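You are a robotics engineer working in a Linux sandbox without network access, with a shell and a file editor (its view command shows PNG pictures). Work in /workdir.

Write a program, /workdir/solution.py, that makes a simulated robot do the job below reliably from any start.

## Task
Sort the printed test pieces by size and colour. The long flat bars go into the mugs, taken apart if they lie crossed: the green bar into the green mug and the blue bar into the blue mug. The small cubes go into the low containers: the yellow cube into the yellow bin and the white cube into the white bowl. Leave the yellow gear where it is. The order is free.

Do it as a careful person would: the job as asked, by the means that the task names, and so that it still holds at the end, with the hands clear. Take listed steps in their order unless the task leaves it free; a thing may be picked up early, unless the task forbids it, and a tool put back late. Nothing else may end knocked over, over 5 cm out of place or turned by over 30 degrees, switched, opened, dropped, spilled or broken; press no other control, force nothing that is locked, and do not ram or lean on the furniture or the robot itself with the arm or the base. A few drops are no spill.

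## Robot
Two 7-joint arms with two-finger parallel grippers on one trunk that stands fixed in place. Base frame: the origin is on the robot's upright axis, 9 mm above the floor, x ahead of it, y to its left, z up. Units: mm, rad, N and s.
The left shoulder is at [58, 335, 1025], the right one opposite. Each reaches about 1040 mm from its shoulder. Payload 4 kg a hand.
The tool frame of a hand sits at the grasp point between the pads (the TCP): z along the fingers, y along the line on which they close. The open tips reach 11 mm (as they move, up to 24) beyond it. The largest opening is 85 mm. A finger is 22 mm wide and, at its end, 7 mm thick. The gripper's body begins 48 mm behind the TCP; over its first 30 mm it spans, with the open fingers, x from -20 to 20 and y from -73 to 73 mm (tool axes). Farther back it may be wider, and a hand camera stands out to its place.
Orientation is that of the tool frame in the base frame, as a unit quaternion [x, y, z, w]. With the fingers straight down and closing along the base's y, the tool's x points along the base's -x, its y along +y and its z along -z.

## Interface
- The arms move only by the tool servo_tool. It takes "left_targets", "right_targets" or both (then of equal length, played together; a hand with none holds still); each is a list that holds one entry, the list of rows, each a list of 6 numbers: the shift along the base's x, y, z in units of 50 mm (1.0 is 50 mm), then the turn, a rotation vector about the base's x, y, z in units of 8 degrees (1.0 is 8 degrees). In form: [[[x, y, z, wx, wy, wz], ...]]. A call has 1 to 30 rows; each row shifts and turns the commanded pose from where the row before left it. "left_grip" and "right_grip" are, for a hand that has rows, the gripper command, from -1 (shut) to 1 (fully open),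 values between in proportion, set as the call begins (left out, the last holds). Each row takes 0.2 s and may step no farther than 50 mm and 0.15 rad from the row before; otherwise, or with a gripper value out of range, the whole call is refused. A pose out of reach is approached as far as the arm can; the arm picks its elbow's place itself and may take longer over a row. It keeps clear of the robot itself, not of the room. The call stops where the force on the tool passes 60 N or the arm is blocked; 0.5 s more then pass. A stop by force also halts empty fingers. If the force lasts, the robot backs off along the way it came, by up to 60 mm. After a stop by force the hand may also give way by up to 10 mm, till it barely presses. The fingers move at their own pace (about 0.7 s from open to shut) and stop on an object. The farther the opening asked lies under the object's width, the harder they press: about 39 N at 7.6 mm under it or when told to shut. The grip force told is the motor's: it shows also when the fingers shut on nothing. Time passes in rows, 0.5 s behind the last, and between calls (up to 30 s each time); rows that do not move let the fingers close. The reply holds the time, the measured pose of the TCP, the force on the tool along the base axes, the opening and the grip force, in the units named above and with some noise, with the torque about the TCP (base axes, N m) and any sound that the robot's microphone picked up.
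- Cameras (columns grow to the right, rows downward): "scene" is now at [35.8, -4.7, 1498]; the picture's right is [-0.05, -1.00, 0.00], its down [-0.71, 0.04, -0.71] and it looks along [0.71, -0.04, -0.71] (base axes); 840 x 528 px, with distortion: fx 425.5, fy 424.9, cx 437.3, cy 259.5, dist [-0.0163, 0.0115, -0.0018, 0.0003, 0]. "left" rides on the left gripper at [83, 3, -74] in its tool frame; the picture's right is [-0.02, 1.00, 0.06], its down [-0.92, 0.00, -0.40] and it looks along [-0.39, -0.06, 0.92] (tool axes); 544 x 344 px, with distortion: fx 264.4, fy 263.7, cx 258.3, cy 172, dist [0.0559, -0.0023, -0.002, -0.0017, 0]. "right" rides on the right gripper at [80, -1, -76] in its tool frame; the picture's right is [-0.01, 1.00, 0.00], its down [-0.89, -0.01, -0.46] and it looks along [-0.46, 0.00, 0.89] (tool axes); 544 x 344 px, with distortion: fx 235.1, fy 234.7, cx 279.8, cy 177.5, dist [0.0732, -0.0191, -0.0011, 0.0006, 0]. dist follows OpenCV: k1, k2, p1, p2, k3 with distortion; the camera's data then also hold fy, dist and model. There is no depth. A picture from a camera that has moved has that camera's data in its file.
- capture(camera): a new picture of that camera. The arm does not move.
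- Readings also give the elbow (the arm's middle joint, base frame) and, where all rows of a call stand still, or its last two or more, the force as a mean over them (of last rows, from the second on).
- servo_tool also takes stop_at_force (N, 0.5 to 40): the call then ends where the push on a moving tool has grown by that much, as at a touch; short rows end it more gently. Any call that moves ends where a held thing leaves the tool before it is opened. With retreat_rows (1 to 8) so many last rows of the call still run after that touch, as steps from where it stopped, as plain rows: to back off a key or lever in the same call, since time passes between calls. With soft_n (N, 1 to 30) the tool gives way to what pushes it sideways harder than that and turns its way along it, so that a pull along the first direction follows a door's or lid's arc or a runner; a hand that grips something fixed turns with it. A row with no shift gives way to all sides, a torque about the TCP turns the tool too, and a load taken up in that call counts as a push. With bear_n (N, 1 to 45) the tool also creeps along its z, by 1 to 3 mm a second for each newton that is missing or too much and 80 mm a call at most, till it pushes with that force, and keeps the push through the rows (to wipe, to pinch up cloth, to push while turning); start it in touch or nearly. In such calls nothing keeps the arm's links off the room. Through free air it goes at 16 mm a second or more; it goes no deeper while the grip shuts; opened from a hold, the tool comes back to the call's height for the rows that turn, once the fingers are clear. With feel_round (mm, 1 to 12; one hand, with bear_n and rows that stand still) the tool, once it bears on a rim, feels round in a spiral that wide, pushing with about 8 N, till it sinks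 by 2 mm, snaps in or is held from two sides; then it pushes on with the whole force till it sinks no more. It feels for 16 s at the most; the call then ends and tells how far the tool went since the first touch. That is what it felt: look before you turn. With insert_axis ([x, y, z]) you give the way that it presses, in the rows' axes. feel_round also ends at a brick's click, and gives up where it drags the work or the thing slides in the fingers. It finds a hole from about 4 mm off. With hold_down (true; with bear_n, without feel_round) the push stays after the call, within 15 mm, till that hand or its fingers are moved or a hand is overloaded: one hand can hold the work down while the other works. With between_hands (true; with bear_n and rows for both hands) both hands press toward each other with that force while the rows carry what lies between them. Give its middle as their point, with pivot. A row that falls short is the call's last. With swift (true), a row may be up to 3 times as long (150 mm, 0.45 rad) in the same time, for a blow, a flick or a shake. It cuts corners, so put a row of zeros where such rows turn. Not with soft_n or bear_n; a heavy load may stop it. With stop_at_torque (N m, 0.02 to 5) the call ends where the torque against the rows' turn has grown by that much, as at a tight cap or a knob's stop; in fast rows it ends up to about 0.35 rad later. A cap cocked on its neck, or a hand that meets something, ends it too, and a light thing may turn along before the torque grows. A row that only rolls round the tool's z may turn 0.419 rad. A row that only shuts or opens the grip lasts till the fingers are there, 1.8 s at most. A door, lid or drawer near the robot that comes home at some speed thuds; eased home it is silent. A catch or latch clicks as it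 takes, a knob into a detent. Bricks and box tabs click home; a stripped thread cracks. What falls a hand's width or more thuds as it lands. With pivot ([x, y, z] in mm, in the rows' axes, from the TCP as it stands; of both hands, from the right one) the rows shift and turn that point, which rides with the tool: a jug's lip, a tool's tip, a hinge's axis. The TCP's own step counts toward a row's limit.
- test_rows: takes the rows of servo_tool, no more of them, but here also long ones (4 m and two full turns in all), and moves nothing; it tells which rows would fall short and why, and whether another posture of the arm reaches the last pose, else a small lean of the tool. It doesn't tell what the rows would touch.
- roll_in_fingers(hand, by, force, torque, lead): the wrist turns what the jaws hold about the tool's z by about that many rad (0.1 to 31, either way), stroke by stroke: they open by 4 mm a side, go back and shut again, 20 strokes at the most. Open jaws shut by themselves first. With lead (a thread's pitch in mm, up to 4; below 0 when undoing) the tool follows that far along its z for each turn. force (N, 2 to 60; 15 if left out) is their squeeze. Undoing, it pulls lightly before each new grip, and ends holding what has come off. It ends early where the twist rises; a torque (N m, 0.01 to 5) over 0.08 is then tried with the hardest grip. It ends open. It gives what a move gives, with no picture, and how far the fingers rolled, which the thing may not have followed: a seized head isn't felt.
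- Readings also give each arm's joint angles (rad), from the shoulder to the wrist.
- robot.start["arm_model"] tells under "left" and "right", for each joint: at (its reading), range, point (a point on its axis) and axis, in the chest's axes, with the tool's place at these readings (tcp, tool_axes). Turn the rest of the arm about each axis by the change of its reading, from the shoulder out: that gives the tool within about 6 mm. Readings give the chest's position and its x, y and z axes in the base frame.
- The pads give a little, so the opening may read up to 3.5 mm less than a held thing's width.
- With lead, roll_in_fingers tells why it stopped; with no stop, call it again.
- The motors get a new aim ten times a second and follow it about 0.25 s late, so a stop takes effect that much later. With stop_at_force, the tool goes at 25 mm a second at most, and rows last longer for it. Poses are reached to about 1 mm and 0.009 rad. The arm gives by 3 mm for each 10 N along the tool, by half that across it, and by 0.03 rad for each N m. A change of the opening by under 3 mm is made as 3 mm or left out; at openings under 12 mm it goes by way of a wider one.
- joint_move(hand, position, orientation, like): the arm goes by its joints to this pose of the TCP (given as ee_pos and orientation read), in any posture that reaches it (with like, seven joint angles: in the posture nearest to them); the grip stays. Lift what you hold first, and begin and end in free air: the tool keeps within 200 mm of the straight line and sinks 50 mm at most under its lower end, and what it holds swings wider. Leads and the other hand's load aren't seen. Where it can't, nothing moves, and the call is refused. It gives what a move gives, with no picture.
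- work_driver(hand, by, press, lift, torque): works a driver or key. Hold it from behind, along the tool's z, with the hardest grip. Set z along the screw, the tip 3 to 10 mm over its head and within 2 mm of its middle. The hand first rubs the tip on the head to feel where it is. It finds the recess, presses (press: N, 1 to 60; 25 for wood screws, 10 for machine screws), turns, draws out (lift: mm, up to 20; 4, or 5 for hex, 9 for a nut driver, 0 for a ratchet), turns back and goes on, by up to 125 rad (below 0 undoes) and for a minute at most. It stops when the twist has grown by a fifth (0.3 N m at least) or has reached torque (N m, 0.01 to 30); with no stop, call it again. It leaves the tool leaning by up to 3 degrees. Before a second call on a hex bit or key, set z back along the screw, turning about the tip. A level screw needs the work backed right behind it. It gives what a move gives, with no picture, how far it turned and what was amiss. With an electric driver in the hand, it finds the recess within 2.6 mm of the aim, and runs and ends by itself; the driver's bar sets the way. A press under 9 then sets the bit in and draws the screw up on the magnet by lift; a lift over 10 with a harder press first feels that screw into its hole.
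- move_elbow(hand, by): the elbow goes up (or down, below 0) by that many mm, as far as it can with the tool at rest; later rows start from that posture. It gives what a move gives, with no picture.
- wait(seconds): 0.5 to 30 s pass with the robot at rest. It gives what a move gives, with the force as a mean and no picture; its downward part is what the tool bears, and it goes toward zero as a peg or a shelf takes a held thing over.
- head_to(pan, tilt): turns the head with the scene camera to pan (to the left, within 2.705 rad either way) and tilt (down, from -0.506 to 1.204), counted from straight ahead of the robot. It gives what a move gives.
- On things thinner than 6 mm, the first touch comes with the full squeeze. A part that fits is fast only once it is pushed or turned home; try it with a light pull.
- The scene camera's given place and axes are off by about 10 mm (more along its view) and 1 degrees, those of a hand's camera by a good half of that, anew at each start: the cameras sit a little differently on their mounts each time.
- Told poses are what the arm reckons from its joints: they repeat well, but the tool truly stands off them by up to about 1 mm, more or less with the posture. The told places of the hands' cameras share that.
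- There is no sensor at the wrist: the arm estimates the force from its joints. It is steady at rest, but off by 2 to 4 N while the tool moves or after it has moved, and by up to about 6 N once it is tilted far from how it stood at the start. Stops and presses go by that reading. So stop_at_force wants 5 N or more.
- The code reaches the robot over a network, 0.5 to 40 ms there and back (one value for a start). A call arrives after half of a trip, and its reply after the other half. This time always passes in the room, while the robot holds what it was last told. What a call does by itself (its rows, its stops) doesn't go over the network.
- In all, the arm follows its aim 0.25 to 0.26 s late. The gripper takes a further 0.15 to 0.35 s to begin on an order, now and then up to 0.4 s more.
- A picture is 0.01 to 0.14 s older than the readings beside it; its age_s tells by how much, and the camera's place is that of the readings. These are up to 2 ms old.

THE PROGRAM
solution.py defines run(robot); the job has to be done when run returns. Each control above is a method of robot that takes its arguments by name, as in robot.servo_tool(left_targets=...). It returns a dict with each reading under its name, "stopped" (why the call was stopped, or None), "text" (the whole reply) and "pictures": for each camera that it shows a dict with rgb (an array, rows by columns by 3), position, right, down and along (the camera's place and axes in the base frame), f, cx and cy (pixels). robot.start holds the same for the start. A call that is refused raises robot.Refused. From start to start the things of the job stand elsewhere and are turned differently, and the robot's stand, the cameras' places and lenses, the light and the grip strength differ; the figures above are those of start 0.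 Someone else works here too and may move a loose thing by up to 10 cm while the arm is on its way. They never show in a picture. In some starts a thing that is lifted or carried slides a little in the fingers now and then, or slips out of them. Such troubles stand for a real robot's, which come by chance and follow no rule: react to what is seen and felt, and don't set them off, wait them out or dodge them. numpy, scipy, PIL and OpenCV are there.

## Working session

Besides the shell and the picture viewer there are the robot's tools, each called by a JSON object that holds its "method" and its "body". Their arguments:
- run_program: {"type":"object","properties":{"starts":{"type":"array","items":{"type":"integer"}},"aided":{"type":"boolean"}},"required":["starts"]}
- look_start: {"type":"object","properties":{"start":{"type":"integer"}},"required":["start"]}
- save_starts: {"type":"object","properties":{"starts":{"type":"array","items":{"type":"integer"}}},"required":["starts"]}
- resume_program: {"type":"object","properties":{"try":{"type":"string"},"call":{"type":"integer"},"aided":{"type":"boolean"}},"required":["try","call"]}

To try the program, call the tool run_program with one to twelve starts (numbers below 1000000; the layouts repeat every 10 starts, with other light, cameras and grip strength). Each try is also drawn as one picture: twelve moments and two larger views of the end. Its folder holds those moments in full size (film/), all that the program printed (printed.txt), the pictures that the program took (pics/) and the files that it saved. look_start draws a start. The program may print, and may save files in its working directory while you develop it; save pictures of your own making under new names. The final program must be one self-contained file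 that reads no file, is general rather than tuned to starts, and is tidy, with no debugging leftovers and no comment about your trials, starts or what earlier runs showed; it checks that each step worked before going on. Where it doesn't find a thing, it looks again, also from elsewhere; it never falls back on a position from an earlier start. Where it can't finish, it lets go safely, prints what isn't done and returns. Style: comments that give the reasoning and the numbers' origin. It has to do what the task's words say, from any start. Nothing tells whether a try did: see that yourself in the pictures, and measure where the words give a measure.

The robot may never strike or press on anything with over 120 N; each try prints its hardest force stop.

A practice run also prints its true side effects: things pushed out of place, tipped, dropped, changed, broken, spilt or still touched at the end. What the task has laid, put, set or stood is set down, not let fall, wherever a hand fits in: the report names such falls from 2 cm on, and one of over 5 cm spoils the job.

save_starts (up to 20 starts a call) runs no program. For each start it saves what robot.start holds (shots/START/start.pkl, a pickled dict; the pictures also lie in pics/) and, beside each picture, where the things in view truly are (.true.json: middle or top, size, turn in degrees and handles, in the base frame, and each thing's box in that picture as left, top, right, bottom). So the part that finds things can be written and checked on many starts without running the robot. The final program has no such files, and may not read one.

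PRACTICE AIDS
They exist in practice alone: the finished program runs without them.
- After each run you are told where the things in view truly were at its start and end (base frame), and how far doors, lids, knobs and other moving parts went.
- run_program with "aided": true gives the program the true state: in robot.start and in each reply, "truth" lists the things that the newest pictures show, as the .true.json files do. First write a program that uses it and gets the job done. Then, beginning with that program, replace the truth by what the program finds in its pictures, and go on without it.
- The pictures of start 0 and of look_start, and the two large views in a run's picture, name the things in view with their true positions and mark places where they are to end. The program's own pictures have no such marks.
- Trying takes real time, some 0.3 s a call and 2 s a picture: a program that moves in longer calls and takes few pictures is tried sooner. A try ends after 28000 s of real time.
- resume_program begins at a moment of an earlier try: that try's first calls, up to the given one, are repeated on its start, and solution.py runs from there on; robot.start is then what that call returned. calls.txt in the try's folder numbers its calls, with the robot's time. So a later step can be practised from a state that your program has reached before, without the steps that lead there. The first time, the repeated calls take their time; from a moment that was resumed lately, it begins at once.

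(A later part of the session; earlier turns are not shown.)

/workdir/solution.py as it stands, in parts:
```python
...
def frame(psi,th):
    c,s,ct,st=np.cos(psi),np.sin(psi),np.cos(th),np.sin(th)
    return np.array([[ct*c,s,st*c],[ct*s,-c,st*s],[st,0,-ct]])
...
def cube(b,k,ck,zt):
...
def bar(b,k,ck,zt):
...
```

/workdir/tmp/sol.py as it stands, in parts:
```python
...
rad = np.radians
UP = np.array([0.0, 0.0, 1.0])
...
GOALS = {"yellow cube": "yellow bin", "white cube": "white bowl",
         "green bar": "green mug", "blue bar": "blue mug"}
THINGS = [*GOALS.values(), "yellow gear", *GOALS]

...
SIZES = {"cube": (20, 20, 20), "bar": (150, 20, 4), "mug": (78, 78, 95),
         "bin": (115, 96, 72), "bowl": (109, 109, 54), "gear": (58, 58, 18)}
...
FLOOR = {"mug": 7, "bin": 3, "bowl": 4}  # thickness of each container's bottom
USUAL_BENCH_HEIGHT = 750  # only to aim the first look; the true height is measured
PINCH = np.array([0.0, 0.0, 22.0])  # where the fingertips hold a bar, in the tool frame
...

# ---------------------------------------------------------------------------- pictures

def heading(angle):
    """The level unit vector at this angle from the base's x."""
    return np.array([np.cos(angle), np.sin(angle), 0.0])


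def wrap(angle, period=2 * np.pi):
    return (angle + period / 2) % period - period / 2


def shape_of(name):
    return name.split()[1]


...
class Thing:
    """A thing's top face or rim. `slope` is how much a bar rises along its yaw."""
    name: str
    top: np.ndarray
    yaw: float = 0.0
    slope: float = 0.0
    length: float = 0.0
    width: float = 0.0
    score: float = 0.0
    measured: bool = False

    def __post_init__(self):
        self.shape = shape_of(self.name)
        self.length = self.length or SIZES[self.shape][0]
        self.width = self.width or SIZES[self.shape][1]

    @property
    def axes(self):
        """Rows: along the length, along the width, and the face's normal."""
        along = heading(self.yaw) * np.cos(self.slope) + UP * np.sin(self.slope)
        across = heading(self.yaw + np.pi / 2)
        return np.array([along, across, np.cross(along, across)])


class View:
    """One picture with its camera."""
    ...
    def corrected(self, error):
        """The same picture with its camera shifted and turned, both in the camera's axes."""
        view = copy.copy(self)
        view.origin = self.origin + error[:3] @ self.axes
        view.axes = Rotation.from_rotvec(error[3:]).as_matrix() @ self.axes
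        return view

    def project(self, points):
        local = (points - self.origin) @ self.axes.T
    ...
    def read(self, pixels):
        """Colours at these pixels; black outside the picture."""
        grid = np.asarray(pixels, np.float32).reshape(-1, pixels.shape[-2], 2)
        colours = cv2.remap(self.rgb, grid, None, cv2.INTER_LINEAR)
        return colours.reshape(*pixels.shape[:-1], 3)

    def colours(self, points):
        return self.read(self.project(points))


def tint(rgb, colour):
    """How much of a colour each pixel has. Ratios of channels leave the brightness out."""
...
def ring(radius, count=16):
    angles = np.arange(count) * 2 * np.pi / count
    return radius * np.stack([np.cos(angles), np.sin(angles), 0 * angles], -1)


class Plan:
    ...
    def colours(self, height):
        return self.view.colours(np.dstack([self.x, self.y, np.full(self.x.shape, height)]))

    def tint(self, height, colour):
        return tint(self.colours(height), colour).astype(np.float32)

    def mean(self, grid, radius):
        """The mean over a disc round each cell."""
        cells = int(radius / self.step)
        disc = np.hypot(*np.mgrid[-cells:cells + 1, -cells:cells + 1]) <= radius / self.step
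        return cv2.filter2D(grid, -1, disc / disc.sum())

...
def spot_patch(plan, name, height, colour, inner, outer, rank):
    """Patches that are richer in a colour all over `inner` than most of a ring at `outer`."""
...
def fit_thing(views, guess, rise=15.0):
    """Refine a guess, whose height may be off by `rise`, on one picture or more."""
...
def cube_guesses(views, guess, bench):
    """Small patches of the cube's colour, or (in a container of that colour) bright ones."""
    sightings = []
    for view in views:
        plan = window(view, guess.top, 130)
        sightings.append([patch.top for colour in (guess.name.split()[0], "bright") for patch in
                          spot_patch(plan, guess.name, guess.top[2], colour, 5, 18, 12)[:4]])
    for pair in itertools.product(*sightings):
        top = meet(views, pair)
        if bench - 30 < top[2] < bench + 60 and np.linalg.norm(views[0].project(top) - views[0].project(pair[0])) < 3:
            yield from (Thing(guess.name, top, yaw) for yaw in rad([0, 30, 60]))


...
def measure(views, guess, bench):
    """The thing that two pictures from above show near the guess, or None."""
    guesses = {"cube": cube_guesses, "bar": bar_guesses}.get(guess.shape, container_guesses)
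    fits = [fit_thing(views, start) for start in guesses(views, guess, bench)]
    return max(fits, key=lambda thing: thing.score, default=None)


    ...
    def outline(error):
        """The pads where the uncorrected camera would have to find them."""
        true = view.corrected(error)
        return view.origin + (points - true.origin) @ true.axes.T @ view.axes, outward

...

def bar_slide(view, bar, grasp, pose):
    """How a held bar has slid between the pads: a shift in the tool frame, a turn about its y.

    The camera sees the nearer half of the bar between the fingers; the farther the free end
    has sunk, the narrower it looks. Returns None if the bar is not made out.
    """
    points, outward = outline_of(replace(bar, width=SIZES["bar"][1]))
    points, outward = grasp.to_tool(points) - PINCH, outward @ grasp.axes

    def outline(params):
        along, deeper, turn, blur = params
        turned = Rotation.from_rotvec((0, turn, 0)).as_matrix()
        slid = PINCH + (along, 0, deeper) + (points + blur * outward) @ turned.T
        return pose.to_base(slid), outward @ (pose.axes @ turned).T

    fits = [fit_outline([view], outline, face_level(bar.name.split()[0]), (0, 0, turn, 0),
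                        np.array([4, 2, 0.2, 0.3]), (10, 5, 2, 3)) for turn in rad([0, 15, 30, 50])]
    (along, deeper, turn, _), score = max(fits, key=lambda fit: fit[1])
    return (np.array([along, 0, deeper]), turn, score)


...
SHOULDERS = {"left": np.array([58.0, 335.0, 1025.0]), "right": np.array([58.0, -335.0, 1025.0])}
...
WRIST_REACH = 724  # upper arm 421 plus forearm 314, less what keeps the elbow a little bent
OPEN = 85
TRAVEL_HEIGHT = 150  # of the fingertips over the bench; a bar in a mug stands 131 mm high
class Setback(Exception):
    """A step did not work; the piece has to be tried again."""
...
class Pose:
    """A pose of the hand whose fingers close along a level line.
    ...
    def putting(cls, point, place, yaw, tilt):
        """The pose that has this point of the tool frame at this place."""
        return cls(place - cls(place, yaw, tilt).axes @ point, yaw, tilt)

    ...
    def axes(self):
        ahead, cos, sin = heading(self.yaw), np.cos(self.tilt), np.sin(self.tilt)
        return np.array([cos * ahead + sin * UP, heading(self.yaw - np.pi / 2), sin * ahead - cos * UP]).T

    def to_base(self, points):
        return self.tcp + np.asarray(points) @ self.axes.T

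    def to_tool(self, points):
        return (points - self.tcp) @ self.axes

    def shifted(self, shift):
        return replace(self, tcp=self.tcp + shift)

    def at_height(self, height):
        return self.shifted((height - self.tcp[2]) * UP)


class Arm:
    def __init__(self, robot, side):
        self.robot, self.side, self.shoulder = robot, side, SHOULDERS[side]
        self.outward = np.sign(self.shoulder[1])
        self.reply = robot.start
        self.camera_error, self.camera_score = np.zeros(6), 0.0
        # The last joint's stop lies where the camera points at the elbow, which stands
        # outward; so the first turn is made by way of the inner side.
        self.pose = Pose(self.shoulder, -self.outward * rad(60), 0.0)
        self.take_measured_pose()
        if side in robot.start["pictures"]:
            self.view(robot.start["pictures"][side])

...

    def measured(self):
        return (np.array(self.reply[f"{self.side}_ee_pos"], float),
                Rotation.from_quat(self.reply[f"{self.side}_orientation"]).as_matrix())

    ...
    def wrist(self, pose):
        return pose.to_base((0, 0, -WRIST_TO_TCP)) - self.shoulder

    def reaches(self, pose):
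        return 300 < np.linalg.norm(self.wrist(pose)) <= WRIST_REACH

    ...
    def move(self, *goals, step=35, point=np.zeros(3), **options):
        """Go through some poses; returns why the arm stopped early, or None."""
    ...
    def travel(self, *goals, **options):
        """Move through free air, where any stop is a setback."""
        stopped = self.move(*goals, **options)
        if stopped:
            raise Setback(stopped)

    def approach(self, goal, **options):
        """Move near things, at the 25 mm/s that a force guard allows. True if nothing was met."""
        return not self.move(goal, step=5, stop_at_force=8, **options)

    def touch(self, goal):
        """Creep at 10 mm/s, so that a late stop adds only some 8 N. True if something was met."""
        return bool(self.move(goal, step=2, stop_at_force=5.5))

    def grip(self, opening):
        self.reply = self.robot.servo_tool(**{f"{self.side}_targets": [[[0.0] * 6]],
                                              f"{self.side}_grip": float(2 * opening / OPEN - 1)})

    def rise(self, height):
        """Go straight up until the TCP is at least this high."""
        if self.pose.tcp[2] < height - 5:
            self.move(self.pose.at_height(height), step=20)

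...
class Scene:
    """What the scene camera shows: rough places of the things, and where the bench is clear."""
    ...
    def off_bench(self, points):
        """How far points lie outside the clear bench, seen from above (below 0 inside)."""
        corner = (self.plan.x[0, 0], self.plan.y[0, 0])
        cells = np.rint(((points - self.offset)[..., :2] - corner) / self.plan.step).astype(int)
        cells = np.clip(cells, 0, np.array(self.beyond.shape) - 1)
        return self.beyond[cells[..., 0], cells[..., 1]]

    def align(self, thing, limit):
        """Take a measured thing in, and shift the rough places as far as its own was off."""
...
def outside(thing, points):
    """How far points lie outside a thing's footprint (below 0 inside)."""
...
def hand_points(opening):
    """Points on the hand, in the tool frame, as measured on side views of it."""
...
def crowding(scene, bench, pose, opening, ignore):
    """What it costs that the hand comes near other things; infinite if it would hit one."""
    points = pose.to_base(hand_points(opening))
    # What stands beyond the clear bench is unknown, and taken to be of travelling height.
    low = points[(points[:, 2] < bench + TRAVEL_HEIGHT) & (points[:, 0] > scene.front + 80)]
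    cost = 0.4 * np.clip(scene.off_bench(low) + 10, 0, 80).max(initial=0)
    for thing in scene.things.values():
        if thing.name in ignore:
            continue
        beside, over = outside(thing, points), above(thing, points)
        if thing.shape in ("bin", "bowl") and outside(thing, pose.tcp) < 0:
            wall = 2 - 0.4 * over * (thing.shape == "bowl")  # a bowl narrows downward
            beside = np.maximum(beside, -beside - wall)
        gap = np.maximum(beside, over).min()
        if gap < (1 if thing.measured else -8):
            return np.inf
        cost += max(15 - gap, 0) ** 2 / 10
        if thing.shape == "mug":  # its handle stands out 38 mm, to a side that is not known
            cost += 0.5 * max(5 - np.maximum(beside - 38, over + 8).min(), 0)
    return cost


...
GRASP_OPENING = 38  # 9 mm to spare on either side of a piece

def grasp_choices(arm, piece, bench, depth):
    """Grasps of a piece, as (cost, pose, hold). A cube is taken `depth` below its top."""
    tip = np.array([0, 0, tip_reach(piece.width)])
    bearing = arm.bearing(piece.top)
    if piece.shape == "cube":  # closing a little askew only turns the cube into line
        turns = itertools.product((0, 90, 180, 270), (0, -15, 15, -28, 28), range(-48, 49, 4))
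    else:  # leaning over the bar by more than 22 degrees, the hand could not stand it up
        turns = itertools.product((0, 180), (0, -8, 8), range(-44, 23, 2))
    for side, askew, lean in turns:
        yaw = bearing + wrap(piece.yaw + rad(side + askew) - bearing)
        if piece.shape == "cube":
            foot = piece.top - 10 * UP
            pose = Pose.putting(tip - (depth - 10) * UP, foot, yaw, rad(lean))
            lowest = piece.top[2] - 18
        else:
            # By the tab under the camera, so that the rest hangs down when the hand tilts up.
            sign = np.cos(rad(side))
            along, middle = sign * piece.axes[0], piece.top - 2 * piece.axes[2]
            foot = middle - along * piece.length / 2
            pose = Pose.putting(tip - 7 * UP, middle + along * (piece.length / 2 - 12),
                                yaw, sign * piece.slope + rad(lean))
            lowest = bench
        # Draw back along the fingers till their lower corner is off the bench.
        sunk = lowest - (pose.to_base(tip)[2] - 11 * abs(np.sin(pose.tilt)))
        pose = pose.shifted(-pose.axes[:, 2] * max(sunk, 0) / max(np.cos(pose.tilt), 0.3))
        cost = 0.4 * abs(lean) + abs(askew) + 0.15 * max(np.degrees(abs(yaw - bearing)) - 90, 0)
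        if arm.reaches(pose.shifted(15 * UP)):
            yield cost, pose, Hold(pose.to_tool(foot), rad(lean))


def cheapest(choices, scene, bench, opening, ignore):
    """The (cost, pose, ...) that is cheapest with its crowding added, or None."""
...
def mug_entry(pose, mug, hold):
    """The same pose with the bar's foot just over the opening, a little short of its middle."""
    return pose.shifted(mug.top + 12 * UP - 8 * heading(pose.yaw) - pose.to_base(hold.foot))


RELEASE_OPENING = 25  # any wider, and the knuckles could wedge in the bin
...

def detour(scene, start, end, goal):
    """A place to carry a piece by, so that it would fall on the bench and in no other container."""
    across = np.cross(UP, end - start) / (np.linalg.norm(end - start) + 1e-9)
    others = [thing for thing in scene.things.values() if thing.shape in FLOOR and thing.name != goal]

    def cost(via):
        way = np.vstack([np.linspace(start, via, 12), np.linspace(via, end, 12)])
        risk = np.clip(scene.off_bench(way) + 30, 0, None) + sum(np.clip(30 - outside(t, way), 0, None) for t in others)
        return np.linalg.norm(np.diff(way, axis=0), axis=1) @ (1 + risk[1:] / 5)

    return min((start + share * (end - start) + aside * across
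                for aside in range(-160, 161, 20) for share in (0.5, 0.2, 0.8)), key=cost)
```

```bash
cd /workdir && cp -r src src_old1 && python - <<'EOF'
import re
def sub(f,a,b,n=1):
    s=open(f).read(); assert a in s,(f,a); open(f,'w').write(s.replace(a,b,n))
f='src/c_fit.py'
s=open(f).read()
s=s[:s.index('def bar_slide')]+'''def sagged(view, pose, foot, colour):
    """Where the free end of a held bar is now, in the tool frame.

    A bar that sits as it was taken runs from the fingers out of the picture. Once it has
    turned between the pads by some 12 degrees, its end comes into view.
    """
    turns = Rotation.from_rotvec(np.outer(rad(np.arange(46)), (0, 1, 0)))
    ends = PINCH + turns.apply(foot - PINCH)
    rgb = view.colours(pose.to_base(ends))
    bare = (rgb.max(1) > 0) & (tint(rgb, colour) < 0.12)
    return ends[bare][-1] if bare.sum() > 2 else foot


'''
open(f,'w').write(s)
sub(f,'''spot_patch(plan, guess.name, guess.top[2], colour, 5, 18, 12)[:4]])''','''spot_patch(plan, guess.name, bench + 20, colour, 5, 18, 12)[:4]])''')
sub(f,'''    """The thing that two pictures from above show near the guess, or None."""
    guesses = {"cube": cube_guesses, "bar": bar_guesses}.get(guess.shape, container_guesses)
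    fits = [fit_thing(views, start) for start in guesses(views, guess, bench)]
    return max(fits, key=lambda thing: thing.score, default=None)
''','''    """What two pictures from above show of this kind near the guess, the best fit first."""
    guesses = {"cube": cube_guesses, "bar": bar_guesses}.get(guess.shape, container_guesses)
    fits = [fit_thing(views, start) for start in guesses(views, guess, bench)]
    return sorted((fit for fit in fits if fit.score > 0.5), key=lambda fit: -fit.score)


def confirm(view, thing):
    """A measured thing as one more picture shows it, or None if it is no longer there.

    From close by, the fingers and the picture's border may hide most of its outline.
    """
    seen = fit_thing([view], thing, rise=0.01)
    return seen if seen.score > 0.25 else None
''')
f='src/d_arm.py'
sub(f,'''        return view

    def bearing''','''        return view.corrected(self.camera_error)

    def bearing''')
sub(f,'''        self.reply = robot.start
''','''        self.reply, self.shut = robot.start, False
''')
sub(f,'''    def measured(self):''','''    @property
    def holding(self):
        return self.shut and self.opening > 1.5

    def measured(self):''')
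sub(f,'''    def grip(self, opening):
''','''    def grip(self, opening):
        self.shut = opening == 0
''')
f='src/e_plan.py'
sub(f,'''        if gap < (1 if thing.measured else -8):
            return np.inf
        cost += max(15 - gap, 0) ** 2 / 10
''','''        if gap < -8:  # less than this may be the error of the thing's place
            return np.inf
        cost += max(15 - gap, 0) ** 2 / 10 + 10 * max(4 - gap, 0)
''')
sub(f,'''def grasp_choices(arm, piece, bench, depth):
    """Grasps of a piece, as (cost, pose, hold). A cube is taken `depth` below its top."""''','''def grasp_choices(arm, piece, bench):
    """Grasps of a piece, as (cost, pose, hold)."""''')
sub(f,'''            foot = piece.top - 10 * UP
            pose = Pose.putting(tip - (depth - 10) * UP, foot, yaw, rad(lean))
''','''            # By its upper half, so that it goes deeper into the bin than the fingers do.
            foot = piece.top - 10 * UP
            pose = Pose.putting(tip - UP, foot, yaw, rad(lean))
''')
sub(f,'''def detour(''','''def bench_choices(arm, scene, piece, bench, hold):
    """Poses that lay a piece on a free spot, best one that both arms reach, as (cost, pose)."""
    others = [thing for thing in scene.things.values() if thing.name != piece.name]
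    for x, y, turn in itertools.product(range(480, 721, 30), range(-240, 241, 30), range(-90, 91, 30)):
        middle = np.array([x, y, bench + SIZES[piece.shape][2] / 2])
        yaw = arm.bearing(middle) + rad(turn)
        half = (piece.shape == "bar") * piece.length / 2 * heading(yaw)
        line = np.linspace(middle - half, middle + half, 7)
        room = min([-scene.off_bench(line).max(), *(outside(thing, line).min() for thing in others)])
        pose = Pose.putting(hold.foot, line[0], yaw, hold.level_tilt)
        if room > 20 and arm.reaches(pose):
            yield max(70 - room, 0) + 0.1 * np.hypot(x - 560, y), pose


def viewpoint(arm, place, point, height):
    """A pose that shows a place to the hand camera, with a point of the tool at this height.

    The sight line passes 20 degrees clear of the fingertips. The hand stays on the near side
    of the place, away from what stands behind it, and tilts as far as the reach demands.
    """
    for tilt in rad(np.arange(22, 61, 2)):
        pose = Pose.putting(point, np.r_[place[:2], height], arm.bearing(place), tilt)
        camera, sight = pose.to_base((80, 0, -75)), pose.axes @ (-0.3, 0, 0.95)
        pose = pose.shifted(place - camera - sight * (place - camera)[2] / sight[2])
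        if np.linalg.norm(arm.wrist(pose)) < WRIST_REACH - 10:
            break
    return pose


def detour(''')
EOF
cat > src/f_job.py <<'EOF'
# ---------------------------------------------------------------------------- the job

class Covered(Setback):
    """Another piece has to be taken off this one first."""


def covered(view, bar):
    """Whether the other bar's colour crosses this bar's middle line, for 5 mm or more."""
    own = bar.name.split()[0]
    other = "blue" if own == "green" else "green"
    rgb = view.colours(bar.top + np.outer(np.arange(-70, 71), bar.axes[0]))
    return np.sum(tint(rgb, other) > np.maximum(tint(rgb, own), 0.15)) >= 5


def contains(views, container, name, bench):
    """Whether two pictures from above show a piece inside a container."""
    fits = measure(views, Thing(name, container.top), bench)
    if shape_of(name) == "cube":
        return any(outside(container, cube.top) < -8 for cube in fits)
    # A bar shows against the mug's white inside, but so would one that lies across the rim.
    opening = container.top + np.vstack([ring(radius, 2 * radius) for radius in range(2, 31, 2)])
    share = np.mean([tint(view.colours(opening), name.split()[0]) > 0.2 for view in views])
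    return share > 0.08 and not any(abs(bar.slope) < rad(25) and outside(container, bar.top) < 10 for bar in fits)


class Job:
    def __init__(self, robot):
        self.robot = robot
        self.arms = [Arm(robot, side) for side in SHOULDERS]
        self.bench, self.bench_error = USUAL_BENCH_HEIGHT, 40
        self.scene = None
        self.done = set()

    @property
    def travel_height(self):
        return self.bench + TRAVEL_HEIGHT

    def note_bench(self, height, error):
        """Keep the most exact height of the bench, unless it is that of something else."""
        if error <= self.bench_error and abs(height - self.bench) < 1.5 * (self.bench_error + error):
            self.bench, self.bench_error = height, error

    def clear(self, arm):
        arm.rise(self.travel_height + PINCH[2])
        if arm.opening < OPEN - 2 and not arm.holding:
            arm.grip(OPEN)

    def park(self, but=None):
        for arm in self.arms:
            if arm is not but:
                self.clear(arm)
                arm.park()

    def survey(self):
        self.park()
        self.scene = Scene(View(self.robot.capture(camera="scene")["pictures"]["scene"]), self.bench)
        for name in self.done:
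            self.scene.things.pop(name, None)
            if shape_of(name) == "bar" and GOALS[name] in self.scene.things:
                self.scene.things[GOALS[name]].top[2] += 40  # the bar stands out of it

    def look(self, arm, guess):
        """Two pictures of a place, 20 degrees apart."""
        pose = viewpoint(arm, guess.top, PINCH, self.travel_height)
        aside = 0.18 * (pose.tcp[2] + 100 - guess.top[2]) * pose.axes[:, 1]
        views = []
        for side in (-arm.outward, arm.outward):
            arm.travel(pose.shifted(side * aside))
            views.append(arm.view())
        return views

    def places_to_look(self, name):
        """The scene camera's best sightings, then the containers, then the whole bench."""
        scene = self.scene
        yield from (found for found in scene.sightings[name][:2] if scene.off_bench(found.top) < 40)
        if name in GOALS:
            yield from [Thing(name, thing.top) for thing in scene.things.values() if thing.shape in FLOOR]
        for y, x in itertools.product(range(-340, 341, 170), (60, 230, 400)):
            place = np.array([scene.front + x, y, self.bench + SIZES[shape_of(name)][2]])
            if scene.off_bench(place) < 30:
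                yield Thing(name, place)

    def plausible(self, thing):
        """The hub of the gear must not pass for the yellow cube."""
        gear = self.scene.things.get("yellow gear")
        return thing.shape != "cube" or gear is None or outside(gear, thing.top) > -8

    def find(self, arm, name, guesses=None):
        """Measure a thing with a hand camera. Returns it with the two pictures."""
        for guess in guesses or self.places_to_look(name):
            for _ in range(2):
                views = self.look(arm, guess)
                thing = next(filter(self.plausible, measure(views, guess, self.bench)), None)
                if thing is None:
                    break
                if np.linalg.norm((thing.top - guess.top)[:2]) < 45:
                    self.scene.align(thing, 25 if name in GOALS else 70)
                    if thing.shape != "bar":  # cubes are more alike in height than containers
                        self.note_bench(thing.top[2] - SIZES[thing.shape][2], 2 if name in GOALS else 4)
                    return thing, views
                guess = thing  # at the picture's edge: look at it squarely
        raise Setback(f"the {name} was not found")

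    def release_plan(self, arm, piece, container, hold):
        choices = mug_choices if container.shape == "mug" else tray_choices
        return cheapest(choices(arm, container, self.bench, hold), self.scene, self.bench,
                        RELEASE_OPENING, (piece.name, container.name))

    def grasp_plan(self, piece, container):
        """The arm, grasp and hold that do best for taking a piece and putting it in."""
        plans = []
        for arm in self.arms:
            grasp = cheapest(grasp_choices(arm, piece, self.bench), self.scene, self.bench,
                             GRASP_OPENING, (piece.name,))
            if grasp:
                # An arm that cannot put it in can at least lay it where it is easier to take.
                release = self.release_plan(arm, piece, container, grasp[2]) or (200,)
                plans.append((grasp[0] + release[0], arm, *grasp[1:]))
        if not plans:
            raise Setback("no hand gets at it")
        return min(plans, key=lambda plan: plan[0])[1:]

    def pick(self, arm, piece, grasp, hold):
        """Take a piece; returns how it then sits in the hand."""
        arm.travel(grasp.at_height(self.travel_height + PINCH[2]))
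        arm.grip(GRASP_OPENING)
        arm.approach(grasp.shifted(35 * UP))
        if not confirm(arm.view(), piece):
            raise Setback("it no longer lies where it was")
        arm.approach(grasp.shifted(7 * UP))
        # A bar is so flat that the fingertips have to feel for the bench. They then back off
        # by the 1.4 mm that they grow in shutting, and a little more.
        if arm.touch(grasp.shifted(-6 * UP) if piece.shape == "bar" else grasp):
            self.note_bench(arm.pose.to_base(hand_points(GRASP_OPENING))[:, 2].min(), 1.5)
            arm.travel(arm.pose.shifted(2 * UP))
        arm.grip(0)
        if not arm.holding or arm.opening > piece.width + 6:
            arm.grip(GRASP_OPENING)
            raise Setback("the fingers did not close on it")
        # Shutting has drawn it into the middle between the pads.
        return replace(hold, foot=arm.pose.to_tool(grasp.to_base(hold.foot)) * (1, 0, 1))

    def lift(self, arm, piece, hold):
        """Raise a piece till its foot is at travelling height; returns how it then sits."""
        arm.travel(arm.pose.shifted(20 * UP), step=7)
        for _ in range(2):
            arm.travel(arm.pose.shifted(max(self.travel_height - arm.pose.to_base(hold.foot)[2], 0) * UP), step=20)
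            before, hold = hold, self.check_hold(arm, piece, hold)
            if np.allclose(before.foot, hold.foot):
                break
        return hold

    def check_hold(self, arm, piece, hold, view=None):
        if not arm.holding:
            raise Setback("it slipped out of the fingers")
        if piece.shape == "cube":
            return hold
        return replace(hold, foot=sagged(view or arm.view(), arm.pose, hold.foot, piece.name.split()[0]))

    def carry(self, arm, piece, container, hold):
        """Bring a piece before its container, and see that both are still as they were."""
        lookout = viewpoint(arm, container.top, hold.foot if hold.level_tilt < rad(22) else PINCH, self.travel_height)
        middle = (hold.foot + PINCH) / 2
        via = detour(self.scene, arm.pose.to_base(middle), lookout.to_base(middle), container.name)
        halfway = Pose.putting(middle, via, (arm.pose.yaw + lookout.yaw) / 2, (arm.pose.tilt + lookout.tilt) / 2)
        arm.travel(halfway, lookout, point=middle)
        view = arm.view()
        container = confirm(view, container)
        if container is None:
            raise Setback("its container no longer stands where it was")
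        return container, self.check_hold(arm, piece, hold, view)

    def put(self, arm, piece, container, hold):
        plan = self.release_plan(arm, piece, container, hold)
        if plan is None:
            raise Setback("the hand cannot bring it into its container")
        release = plan[1]
        entry = mug_entry(release, container, hold) if piece.shape == "bar" else release.shifted(30 * UP)
        arm.travel(entry.shifted((self.travel_height - entry.to_base(hold.foot)[2]) * UP), point=hold.foot)
        # A bar that has slid hangs lower than planned. With a cube, the hand itself has only
        # 3 mm to spare over the rim.
        early, late = (20, 8) if piece.shape == "bar" else (8, 2)
        arm.approach(entry, release.shifted(early * UP))
        if arm.touch(release.shifted(-late * UP)):
            arm.travel(arm.pose.shifted(1.5 * UP))
        arm.grip(GRASP_OPENING if piece.shape == "bar" else RELEASE_OPENING)
        if arm.opening < RELEASE_OPENING - 3:
            arm.grip(0)
            raise Setback("the fingers have no room to open")
        if piece.shape == "bar":  # off its end, as it settles against the far rim
            arm.travel(arm.pose.shifted(30 * UP - 70 * arm.pose.axes[:, 2]), step=15)
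        else:
            arm.travel(arm.pose.shifted(30 * UP), step=7)
        self.clear(arm)

    def lay_aside(self, arm, piece, hold):
        """Set a piece that cannot go into its container down on a free spot of the bench."""
        plan = cheapest(bench_choices(arm, self.scene, piece, self.bench, hold), self.scene, self.bench,
                        GRASP_OPENING, (piece.name,))
        spot = plan[1] if plan else hold.grasp
        arm.rise(arm.pose.tcp[2] + self.travel_height - arm.pose.to_base(hold.foot)[2])
        arm.move(spot.at_height(self.travel_height + PINCH[2]), point=hold.foot)
        arm.touch(spot.shifted(-5 * UP))
        arm.grip(GRASP_OPENING)

    def sort(self, name, attempt):
        """One try at a piece, from a fresh look to the check that it lies in its container."""
        self.survey()
        # Look with the hand on the things' side; if that led nowhere twice, with the other.
        side = sum(thing.top[1] for thing in self.scene.things.values() if thing.name in (name, GOALS[name]))
        arm = self.arms[((side < 0) + attempt // 2) % 2]
        container, views = self.find(arm, GOALS[name])
        if contains(views, container, name, self.bench):
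            return
        piece, views = self.find(arm, name)
        if piece.shape == "bar" and all(covered(view, piece) for view in views):
            raise Covered("it lies under the other bar")
        arm, grasp, hold = self.grasp_plan(piece, container)
        self.park(but=arm)
        hold = self.pick(arm, piece, grasp, hold)
        try:
            hold = self.lift(arm, piece, hold)
            container, hold = self.carry(arm, piece, container, hold)
            self.put(arm, piece, container, hold)
        finally:
            if arm.holding:
                self.lay_aside(arm, piece, hold)
        container, views = self.find(arm, container.name, [container])
        if not contains(views, container, name, self.bench):
            raise Setback("it is not seen in its container")


def run(robot):
    job = Job(robot)
    robot.head_to(pan=0.0, tilt=0.8)
    troubles = {}
    for name in [*GOALS] * 2:
        for attempt in range(3):
            if name in job.done:
                break
            try:
                job.sort(name, attempt)
                job.done.add(name)
            except (Setback, robot.Refused) as trouble:
                print(f"The {name}: {trouble}.")
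                troubles[name] = trouble
                if isinstance(trouble, Covered):
                    break
    job.park()
    for name, container in GOALS.items():
        if name in job.done:
            print(f"The {name} is in the {container}.")
        else:
            print(f"Not done: the {name} is not known to be in the {container} ({troubles[name]}).")
EOF
cat > dbg.py <<'EOF'


# ==== practice wrapper
import pickle as _pk, time as _tm
np.set_printoptions(precision=1, suppress=True, linewidth=200)
_K=['gbar','gmug','bbar','bmug','ycube','bin','wcube','bowl','gear']
_N=dict(zip(["green bar","green mug","blue bar","blue mug","yellow cube","yellow bin","white cube","white bowl","yellow gear"],_K))
class _Spy:
    def __init__(s,robot):
        s.r=robot; s.start=robot.start; s.Refused=robot.Refused; s.last=robot.start; s.f=open('log.txt','w'); s.T={}; s.pics=[]; s.tag=''; s.calls=[]; s.job=None
    def log(s,*a): print(*a,file=s.f,flush=True)
    def top(s,k):
        t=s.T[k]; y=rad(t['yaw']); o=18*('mug' in k)
        return np.array([t['centre'][0]-o*np.cos(y),t['centre'][1]-o*np.sin(y),t['centre'][2]+2 if 'bar' in k else t['foot_top_z'][1]])
    def upd(s,rep):
        if 'truth' not in rep: return
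        t=[x for x in rep['truth'] if x['name']!='boxed spool']
        if not s.T:
            if len(t)==9: s.T=dict(zip(_K,t)); s.log('TRUE bench',s.T['bin']['foot_top_z'][0])
            return
        from scipy.optimize import linear_sum_assignment as lsa
        ks=list(s.T)
        if not t: return
        C=np.array([[np.linalg.norm(np.array(x['centre'])-s.T[k]['centre'])**.5+1e4*(x['name']!=s.T[k]['name']) for k in ks] for x in t])
        for i,j in zip(*lsa(C)):
            if C[i,j]>1e3: continue
            x=t[i];k=ks[j]
            if C[i,j]>1.1 or abs(x['tilt']-s.T[k]['tilt'])>1:
                h=min(SHOULDERS,key=lambda h:np.linalg.norm(np.array(s.last[h+'_ee_pos'])-x['centre']))
                p,R=np.array(s.last[h+'_ee_pos']),Rotation.from_quat(s.last[h+'_orientation']).as_matrix()
                s.log('      *',k,x['centre'],x['yaw'],x['tilt'],x['foot_top_z'],'in tool',R.T@(x['centre']-p))
            s.T[k]=x
    def __getattr__(s,n):
        def call(**k):
            r=getattr(s.r,n)(**k)
            if n=='capture':
                p=dict(r['pictures'][k['camera']]); p['rgb']=cv2.imencode('.png',p['rgb'])[1]; s.upd(r)
                r['pictures'][k['camera']]['id']=len(s.pics); s.log('  pic',len(s.pics),k['camera'])
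                s.pics.append(dict(tag=s.tag,cam=k['camera'],pic=p,T=dict(s.T),last={a:v for a,v in s.last.items() if a not in('pictures','truth','text')}))
                return r
            s.last=l=r
            h='left' if 'left_targets' in k or k.get('hand')=='left' else 'right'
            ex=' '.join('!!'+x for x in l['text'].split('\n') if not x.startswith(('time_s','left_','right_','left joints','right joints','chest','head','stopped')))
            R=Rotation.from_quat(l[h+'_orientation']).as_matrix()
            s.log('  ',n[:5],h[0],l['time_s'],len(k.get(h+'_targets',[[]])[0]),{a:round(v,1) for a,v in k.items() if a.endswith(('grip','force'))} or '',np.array(l[h+'_ee_pos']),np.round(np.degrees([np.arctan2(R[0,1],-R[1,1]),np.arctan2(R[2,0],-R[2,2])])),'F',l[h+'_ft_force'],'w',l[h+'_gripper_width'],np.array(l[h+'_joint angles']),ex,'STOP '+l['stopped'][:90] if l['stopped'] else '')
            s.upd(r)
            return r
        return call
def _th(t):
    if t is None: return 'None'
    e=''
    if _S.T: k=_N[t.name]; e=f" ERR {t.top-_S.top(k)} {np.degrees(wrap(t.yaw-rad(_S.T[k]['yaw']),np.pi/2)):.0f}"
    return f"{t.name} {t.top} yaw {np.degrees(t.yaw):.0f} sl {np.degrees(t.slope):.0f} {t.length:.1f}x{t.width:.1f} sc {t.score:.2f}{e}"
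def _hook(owner,n,after,before=None):
    f=owner[n] if isinstance(owner,dict) else getattr(owner,n)
    def g(*a,**k):
        if before: before(*a,**k)
        t=_tm.process_time(); r=f(*a,**k); m=after(r,*a,**k)
        if m: _S.log(n.upper(),m,f'[{_tm.process_time()-t:.1f}s]')
        return r
    owner.__setitem__(n,g) if isinstance(owner,dict) else setattr(owner,n,g)
def _rec(n,views,t,*more): _S.calls.append((n,[(v.id,v.origin,v.axes) for v in views],dict(vars(t)),more))
def _ps(p): return f'{p.tcp} {np.degrees(p.yaw):.0f} {np.degrees(p.tilt):.0f}'
_G=globals(); _run=run
_hook(View,'__init__',lambda r,s,p:setattr(s,'id',p.get('id')))
_hook(_G,'measure',lambda r,v,g,b:_rec('measure',v,g,b) or f'{g.name} {g.top} -> {len(r)} '+_th(r[0] if r else None))
_hook(_G,'confirm',lambda r,v,t:_rec('confirm',[v],t) or _th(r)+(f' shift {r.top-t.top}' if r else ''))
_hook(_G,'contains',lambda r,v,c,n,b:_rec('contains',v,c,n,b) or f'{n} {r}')
_hook(_G,'camera_error',lambda r,*a:f'{r[0][:3]} {np.degrees(r[0][3:])} {r[1]:.2f}')
_hook(_G,'sagged',lambda r,v,p,f,c:f'{f} -> {r}' if np.abs(r-f).max()>0 else '')
_hook(_G,'cheapest',lambda r,*a:f'{r[0]:.1f} {_ps(r[1])}' if r else 'None')
_hook(Job,'note_bench',lambda r,s,h,e:f'{h:.1f} {e} -> {s.bench:.1f}')
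_hook(Job,'grasp_plan',lambda r,s,*a:r[0].side+(' scene '+' '.join(f'{_N[n]}{np.round((t.top-_S.top(_N[n]))[:2])}' for n,t in s.scene.things.items()) if _S.T else ''))
_hook(Job,'sort',lambda r,*a:'ok',lambda s,*a:_S.log('=====',*a))
def run(robot):
    global _S
    _S=_Spy(robot)
    import builtins
    _G['print']=lambda *a,**k:(builtins.print(*a,**k),None if k else builtins.print('PRINT',*a,file=_S.f,flush=True))
    try: _run(_S)
    finally: _pk.dump((_S.pics,_S.calls),open('rec.pkl','wb'))
EOF
cat > mk.sh <<'EOF'
#!/bin/bash
cd /workdir; cat src/[a-f]_*.py > tmp/sol.py
if [ "$1" = final ]; then cp tmp/sol.py solution.py; else cat tmp/sol.py dbg.py $1 > solution.py; fi
python -c "import solution" && wc -l tmp/sol.py
EOF
chmod +x mk.sh
python - <<'EOF'
def sub(f,a,b,n=1):
    s=open(f).read(); assert a in s,(f,a); open(f,'w').write(s.replace(a,b,n))
f='/workdir/src/d_arm.py'
sub(f,'''    def approach(self, goal, **options):
        """Move near things, at the 25 mm/s that a force guard allows. True if nothing was met."""
        return not self.move(goal, step=5, stop_at_force=8, **options)
''','''    def approach(self, *goals):
        """Move near things, at the 25 mm/s that a force guard allows."""
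        self.travel(*goals, step=5, stop_at_force=8)
''')
f='/workdir/src/f_job.py'
sub(f,"def lay_aside(self, arm, piece, hold):","def lay_aside(self, arm, piece, grasp, hold):")
sub(f,"spot = plan[1] if plan else hold.grasp","rest = plan[1] if plan else grasp")
sub(f,"arm.move(spot.at","arm.move(rest.at")
sub(f,"arm.touch(spot.sh","arm.touch(rest.sh")
sub(f,"self.lay_aside(arm, piece, hold)","self.lay_aside(arm, piece, grasp, hold)")
EOF
./mk.sh
```

```text
1145 tmp/sol.py
```

{"method": "run_program", "body": {"starts": [0], "aided": true}}

```text
start 0: the program ran to its end; ended at 307 s after 196 calls; force stops 0; side effects: none; picture: runs/006_start0/film.png
truly, at the start (base frame, mm): test bar middle [667.0, 136.0, 747.0], turned -94.0 degrees; mug middle [828.0, 185.0, 789.0], turned 154.0 degrees; test bar middle [667.0, 136.0, 743.0], turned -44.0 degrees; mug middle [818.0, -22.0, 789.0], turned -3.0 degrees; test cube middle [665.0, 0.0, 751.0], turned -88.0 degrees; parts bin middle [825.0, -179.0, 779.0], turned 112.0 degrees; test cube middle [615.0, -41.0, 751.0], turned -171.0 degrees; rice bowl middle [652.0, -158.0, 769.0], turned -105.0 degrees; printed gear middle [628.0, 318.0, 751.0], turned -94.0 degrees; boxed spool middle [766.0, 439.0, 845.0], turned -61.0 degrees; boxed spool middle [766.0, 439.0, 776.0], turned -63.0 degrees
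truly, at the end (base frame, mm): test bar middle [859.0, 176.0, 810.0], turned 167.0 degrees; mug middle [828.0, 185.0, 789.0], turned 154.0 degrees; test bar middle [812.0, -27.0, 810.0], turned -26.0 degrees; mug middle [818.0, -22.0, 789.0], turned -3.0 degrees; test cube middle [835.0, -186.0, 754.0], turned 143.0 degrees; parts bin middle [824.0, -178.0, 779.0], turned 114.0 degrees; test cube middle [653.0, -159.0, 755.0], turned 106.0 degrees; rice bowl middle [652.0, -158.0, 769.0], turned -105.0 degrees
truly, parts that move: mailer box lid turns from 0 (shut) to 150 (open) degrees: 110.5 at the start, 110.5 to 110.5 on the way, 110.5 at the end
The yellow cube: it is not seen in its container.
The yellow cube is in the yellow bin.
The white cube is in the white bowl.
The green bar is in the green mug.
The blue bar is in the blue mug.
```

```bash
cd /workdir && grep -v "^   servo\|^  pic\|^      \*" runs/006_start0/log.txt | cut -c1-210
```

```text
CAMERA_ERROR [  3.5   1.  -14.4] [-0.  -0.   0.2] 0.83 [0.6s]
CAMERA_ERROR [-0.1 -3.2 -8.8] [-0.   0.   0.2] 0.95 [0.5s]
   head_ r 2.2 0  [ 435.6 -147.1 1081.9] [180.   0.] F [0.1, -0.1, 0.2] w 85.1 [-0.1  0.3 -0.7  1.4  0.2  1.5  2.5]  
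TRUE bench 741.0
===== yellow cube 0
MEASURE yellow bin [ 803. -183.  822.] -> 5 yellow bin [ 824.7 -179.   814. ] yaw 22 sl 0 119.3x98.3 sc 0.89 ERR [-0.3  0.  -2. ] 0 [0.4s]
NOTE_BENCH 742.0 4 -> 742.0 [0.0s]
MEASURE yellow cube [ 824.7 -179.   814. ] -> 0 None [0.2s]
CONTAINS yellow cube False [0.2s]
MEASURE yellow cube [647.7 -11.  770. ] -> 3 yellow cube [665.6  -0.  755.7] yaw 1 sl 0 21.0x20.9 sc 0.88 ERR [ 0.6 -0.  -5.3] -1 [0.2s]
NOTE_BENCH 735.7 2 -> 735.7 [0.0s]
CHEAPEST 0.8 [665.6  -0.  769.1] -89 0 [0.0s]
CHEAPEST 41.7 [ 824.6 -178.8  803.3] -52 44 [0.7s]
CHEAPEST 0.8 [665.6  -0.  769.1] 91 0 [0.0s]
CHEAPEST 12.1 [ 838.5 -187.1  774.2] -30 20 [0.7s]
GRASP_PLAN right scene bin[-0.  0.] bowl[14.  2.] gmug[13. -3.] bmug[22.  0.] gear[  5. -15.] ycube[ 1. -0.] wcube[18.  2.] gbar[17. -3.] bbar[14. -4.] [1.4s]
CONFIRM yellow cube [665.2  -2.2 755.7] yaw 2 sl 0 21.0x21.1 sc 0.77 ERR [ 0.2 -2.2 -5.3] -0 shift [-0.4 -2.2  0. ] [0.0s]
CONFIRM yellow bin [ 824.9 -179.1  814. ] yaw 22 sl 0 120.0x97.6 sc 0.81 ERR [-0.1 -0.1 -2. ] 0 shift [ 0.2 -0.2 -0. ] [0.0s]
CHEAPEST 11.6 [ 838.5 -187.1  774.2] -31 20 [0.7s]
MEASURE yellow bin [ 824.9 -179.1  814. ] -> 5 yellow bin [ 824.6 -179.1  815.8] yaw 22 sl -0 118.6x97.3 sc 0.88 ERR [-0.4 -0.1 -0.2] 0 [0.5s]
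NOTE_BENCH 743.8 4 -> 735.7 [0.0s]
MEASURE yellow cube [ 824.6 -179.1  815.8] -> 0 None [0.1s]
CONTAINS yellow cube False [0.1s]
PRINT The yellow cube: it is not seen in its container.
===== yellow cube 1
MEASURE yellow bin [ 818.  -186.   807.7] -> 5 yellow bin [ 824.7 -179.   816.2] yaw 22 sl 0 118.3x97.2 sc 0.88 ERR [-0.3 -0.   0.2] 0 [0.5s]
NOTE_BENCH 744.2 4 -> 735.7 [0.0s]
MEASURE yellow cube [ 824.7 -179.   816.2] -> 0 None [0.0s]
CONTAINS yellow cube False [0.0s]
MEASURE yellow cube [896.7 127.  755.7] -> 0 None [0.0s]
MEASURE yellow cube [ 824.7 -179.   816.2] -> 0 None [0.1s]
MEASURE yellow cube [ 647.7 -167.   789.7] -> 0 None [0.0s]
MEASURE yellow cube [839.7 169.  830.7] -> 0 None [0.0s]
MEASURE yellow cube [803.7 -32.  830.7] -> 0 None [0.0s]
MEASURE yellow cube [ 515.  -170.   755.7] -> 0 None [0.0s]
MEASURE yellow cube [ 685.  -170.   755.7] -> 0 None [0.2s]
MEASURE yellow cube [ 855.  -170.   755.7] -> 5 yellow cube [ 847.9 -193.1  756.2] yaw 59 sl -0 21.2x21.0 sc 0.83 ERR [-0.1 -0.1 -7.8] -1 [0.2s]
NOTE_BENCH 736.2 2 -> 736.2 [0.0s]
CHEAPEST 96.5 [ 833.7 -184.4  763.4] -31 44 [0.0s]
CHEAPEST 37.3 [ 833.4 -186.3  802.2] -40 44 [0.6s]
CHEAPEST 81.6 [ 838.5 -187.4  766.9] -31 28 [0.1s]
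CHEAPEST 10.1 [ 839.5 -190.   778.6] -37 24 [0.7s]
GRASP_PLAN right scene bin[-0. -0.] bowl[-4. -9.] gmug[-5. -8.] bmug[  4. -11.] gear[-16. -17.] ycube[-0. -0.] wcube[ 18. 183.] gbar[-4. -9.] bbar[ -7. -10.] [1.4s]
CONFIRM yellow cube [ 849.1 -193.1  756.2] yaw 60 sl -0 21.1x21.0 sc 0.72 ERR [ 1.1 -0.1 -7.8] -0 shift [ 1.2 -0.1 -0. ] [0.0s]
NOTE_BENCH 753.9 1.5 -> 736.2 [0.0s]
CONFIRM yellow bin [ 824.4 -178.4  816.2] yaw 24 sl 0 118.8x96.5 sc 0.91 ERR [ 0.4 -0.4  0.2] 0 shift [-0.3  0.6 -0. ] [0.0s]
CHEAPEST 2.2 [ 828.9 -181.8  786.2] -36 22 [0.6s]
MEASURE yellow bin [ 824.4 -178.4  816.2] -> 4 yellow bin [ 824.3 -178.3  814.7] yaw 24 sl 0 119.4x97.7 sc 0.89 ERR [ 0.3 -0.3 -1.3] 0 [0.5s]
NOTE_BENCH 742.7 4 -> 736.2 [0.0s]
MEASURE yellow cube [ 824.3 -178.3  814.7] -> 3 yellow cube [ 833.7 -186.9  761.7] yaw 55 sl -0 21.0x21.2 sc 0.79 ERR [-1.3 -0.9 -2.3] 2 [0.2s]
CONTAINS yellow cube True [0.2s]
SORT ok [4.9s]
===== white cube 0
MEASURE white bowl [ 641.  -174.   790.2] -> 2 white bowl [ 652.  -159.2  799. ] yaw -24 sl 0 109.7x109.8 sc 0.89 ERR [-0.  -1.2  2. ] -9 [0.0s]
NOTE_BENCH 745.0 4 -> 736.2 [0.0s]
MEASURE white cube [ 652.  -159.2  799. ] -> 9 white cube [614.3 -41.5 758.9] yaw 9 sl 0 20.1x20.0 sc 1.00 ERR [-0.7 -0.5 -2.1] -0 [0.3s]
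CONTAINS white cube False [0.3s]
MEASURE white cube [616.  -42.2 756.2] -> 4 white cube [614.9 -41.4 758.6] yaw 9 sl 0 20.5x20.4 sc 0.98 ERR [-0.1 -0.4 -2.4] -0 [0.2s]
NOTE_BENCH 738.6 2 -> 738.6 [0.0s]
CHEAPEST 0.0 [614.9 -41.4 772. ] -81 0 [0.0s]
CHEAPEST 10.7 [ 647.2 -158.4  784.7] -10 12 [0.1s]
CHEAPEST 0.0 [614.9 -41.4 772. ] 99 0 [0.0s]
CHEAPEST 3.2 [ 652.  -159.2  779.2] 16 0 [0.1s]
GRASP_PLAN right scene bin[4. 8.] bowl[-0. -1.] gmug[-1.  0.] bmug[7. 1.] gear[-13.  -8.] wcube[-0. -0.] gbar[-1. -0.] bbar[-4. -1.] [0.2s]
CONFIRM white cube [614.4 -41.3 758.6] yaw 8 sl 0 20.3x19.8 sc 0.96 ERR [-0.6 -0.3 -2.4] -1 shift [-0.5  0.  -0. ] [0.0s]
CONFIRM white bowl [ 652.4 -159.2  799. ] yaw -30 sl 0 109.5x109.6 sc 0.94 ERR [ 0.4 -1.2  2. ] -15 shift [ 0.4  0.  -0. ] [0.0s]
CHEAPEST 2.6 [ 652.1 -159.3  779.2] 16 0 [0.1s]
MEASURE white bowl [ 652.4 -159.2  799. ] -> 2 white bowl [ 652.3 -159.1  796.4] yaw -5 sl 0 110.9x110.8 sc 0.91 ERR [ 0.3 -1.1 -0.6] 10 [0.1s]
NOTE_BENCH 742.4 4 -> 738.6 [0.0s]
MEASURE white cube [ 652.3 -159.1  796.4] -> 2 white cube [ 653.7 -160.   759.1] yaw 17 sl 0 20.3x21.1 sc 0.97 ERR [ 0.7 -1.  -5.9] 1 [0.3s]
CONTAINS white cube True [0.3s]
SORT ok [2.0s]
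===== green bar 0
CAMERA_ERROR [  3.2   0.7 -14. ] [-0.  -0.  -0.1] 0.69 [0.6s]
CAMERA_ERROR [  3.4   0.8 -14.2] [-0.   0.   0.3] 1.00 [0.6s]
MEASURE green mug [830.  162.  833.6] -> 2 green mug [844.  176.3 839.1] yaw -6 sl 0 78.0x78.8 sc 0.84 ERR [-0.2 -0.8  3.1] 20 [0.0s]
NOTE_BENCH 744.1 4 -> 738.6 [0.0s]
MEASURE green bar [844.  176.3 839.1] -> 2 green bar [672.2 137.2 756. ] yaw 88 sl -2 144.5x21.3 sc 0.76 ERR [5.2 1.2 7. ] 2 [0.3s]
CONTAINS green bar False [0.3s]
MEASURE green bar [667.  134.3 742.6] -> 1 green bar [667.2 135.3 748.2] yaw 87 sl 0 150.4x20.2 sc 0.99 ERR [ 0.2 -0.7 -0.8] 1 [0.2s]
CHEAPEST 3.8 [671.  198.3 763.8] 87 0 [0.0s]
CHEAPEST 0.0 [864.5 172.1 878.4] -11 65 [0.0s]
CHEAPEST 14.5 [663.3  70.9 763.8] -93 -4 [0.0s]
CHEAPEST 0.0 [861.7 187.8 879.7] 33 61 [0.0s]
GRASP_PLAN left scene bin[ 5. 10.] bowl[ 0. -1.] gmug[-0. -1.] bmug[8. 0.] gear[-12.  -9.] gbar[ 0. -1.] bbar[-2. -2.] [0.0s]
CONFIRM green bar [666.5 131.8 748.2] yaw 87 sl -9 150.3x21.8 sc 0.64 ERR [-0.5 -4.2 -0.8] 1 shift [-0.7 -3.5  0. ] [0.1s]
NOTE_BENCH 740.6 1.5 -> 740.6 [0.0s]
CONFIRM green mug [844.4 176.7 839.1] yaw -1 sl 0 77.9x78.5 sc 0.89 ERR [ 0.2 -0.4  3.1] 25 shift [ 0.4  0.4 -0. ] [0.0s]
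CHEAPEST 0.0 [863.4 172.8 881. ] -11 65 [0.0s]
MEASURE green mug [844.4 176.7 839.1] -> 1 green mug [844.3 176.6 837. ] yaw -1 sl 0 78.1x79.4 sc 0.68 ERR [ 0.1 -0.5  1. ] 25 [0.0s]
NOTE_BENCH 742.0 4 -> 740.6 [0.0s]
MEASURE green bar [844.3 176.6 837. ] -> 0 None [0.2s]
CONTAINS green bar True [0.2s]
SORT ok [2.9s]
===== blue bar 0
MEASURE blue mug [791.  -36.  835.6] -> 2 blue mug [800.2 -21.6 836.3] yaw -33 sl -0 78.4x78.5 sc 0.78 ERR [ 0.2 -0.6  0.3] -30 [0.0s]
NOTE_BENCH 741.3 4 -> 740.6 [0.0s]
MEASURE blue bar [800.2 -21.6 836.3] -> 0 None [0.2s]
CONTAINS blue bar False [0.2s]
MEASURE blue bar [658.2 132.4 744.6] -> 1 blue bar [667.  135.6 745.5] yaw 137 sl -0 148.3x18.7 sc 1.00 ERR [ 0.  -0.4  0.5] 1 [0.2s]
CHEAPEST 2.4 [710.4  94.5 766.2] -43 6 [0.0s]
CHEAPEST 0.0 [814.3 -28.4 878.5] -26 71 [0.0s]
CHEAPEST None [0.0s]
GRASP_PLAN left scene bin[ 6. 13.] bowl[1. 2.] gmug[1. 2.] bmug[ 0. -1.] gear[-11.  -9.] bbar[ 0. -0.] [0.0s]
CONFIRM blue bar [671.3 130.9 745.5] yaw 136 sl -8 148.6x18.4 sc 0.71 ERR [ 4.3 -5.1  0.5] 0 shift [ 4.3 -4.7 -0. ] [0.1s]
CONFIRM blue mug [800.5 -21.5 836.3] yaw -27 sl -0 78.3x78.1 sc 0.87 ERR [ 0.5 -0.5  0.3] -24 shift [ 0.3  0.1 -0. ] [0.0s]
CHEAPEST 0.0 [816.1 -29.  878.9] -26 71 [0.0s]
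MEASURE blue mug [800.5 -21.5 836.3] -> 1 blue mug [800.7 -21.  833.1] yaw 7 sl 0 78.6x79.6 sc 0.76 ERR [ 0.6  0.  -2.9] 10 [0.0s]
NOTE_BENCH 738.1 4 -> 740.6 [0.0s]
MEASURE blue bar [800.7 -21.  833.1] -> 0 None [0.2s]
CONTAINS blue bar True [0.2s]
SORT ok [1.6s]
PRINT The yellow cube is in the yellow bin.
PRINT The white cube is in the white bowl.
PRINT The green bar is in the green mug.
PRINT The blue bar is in the blue mug.
```

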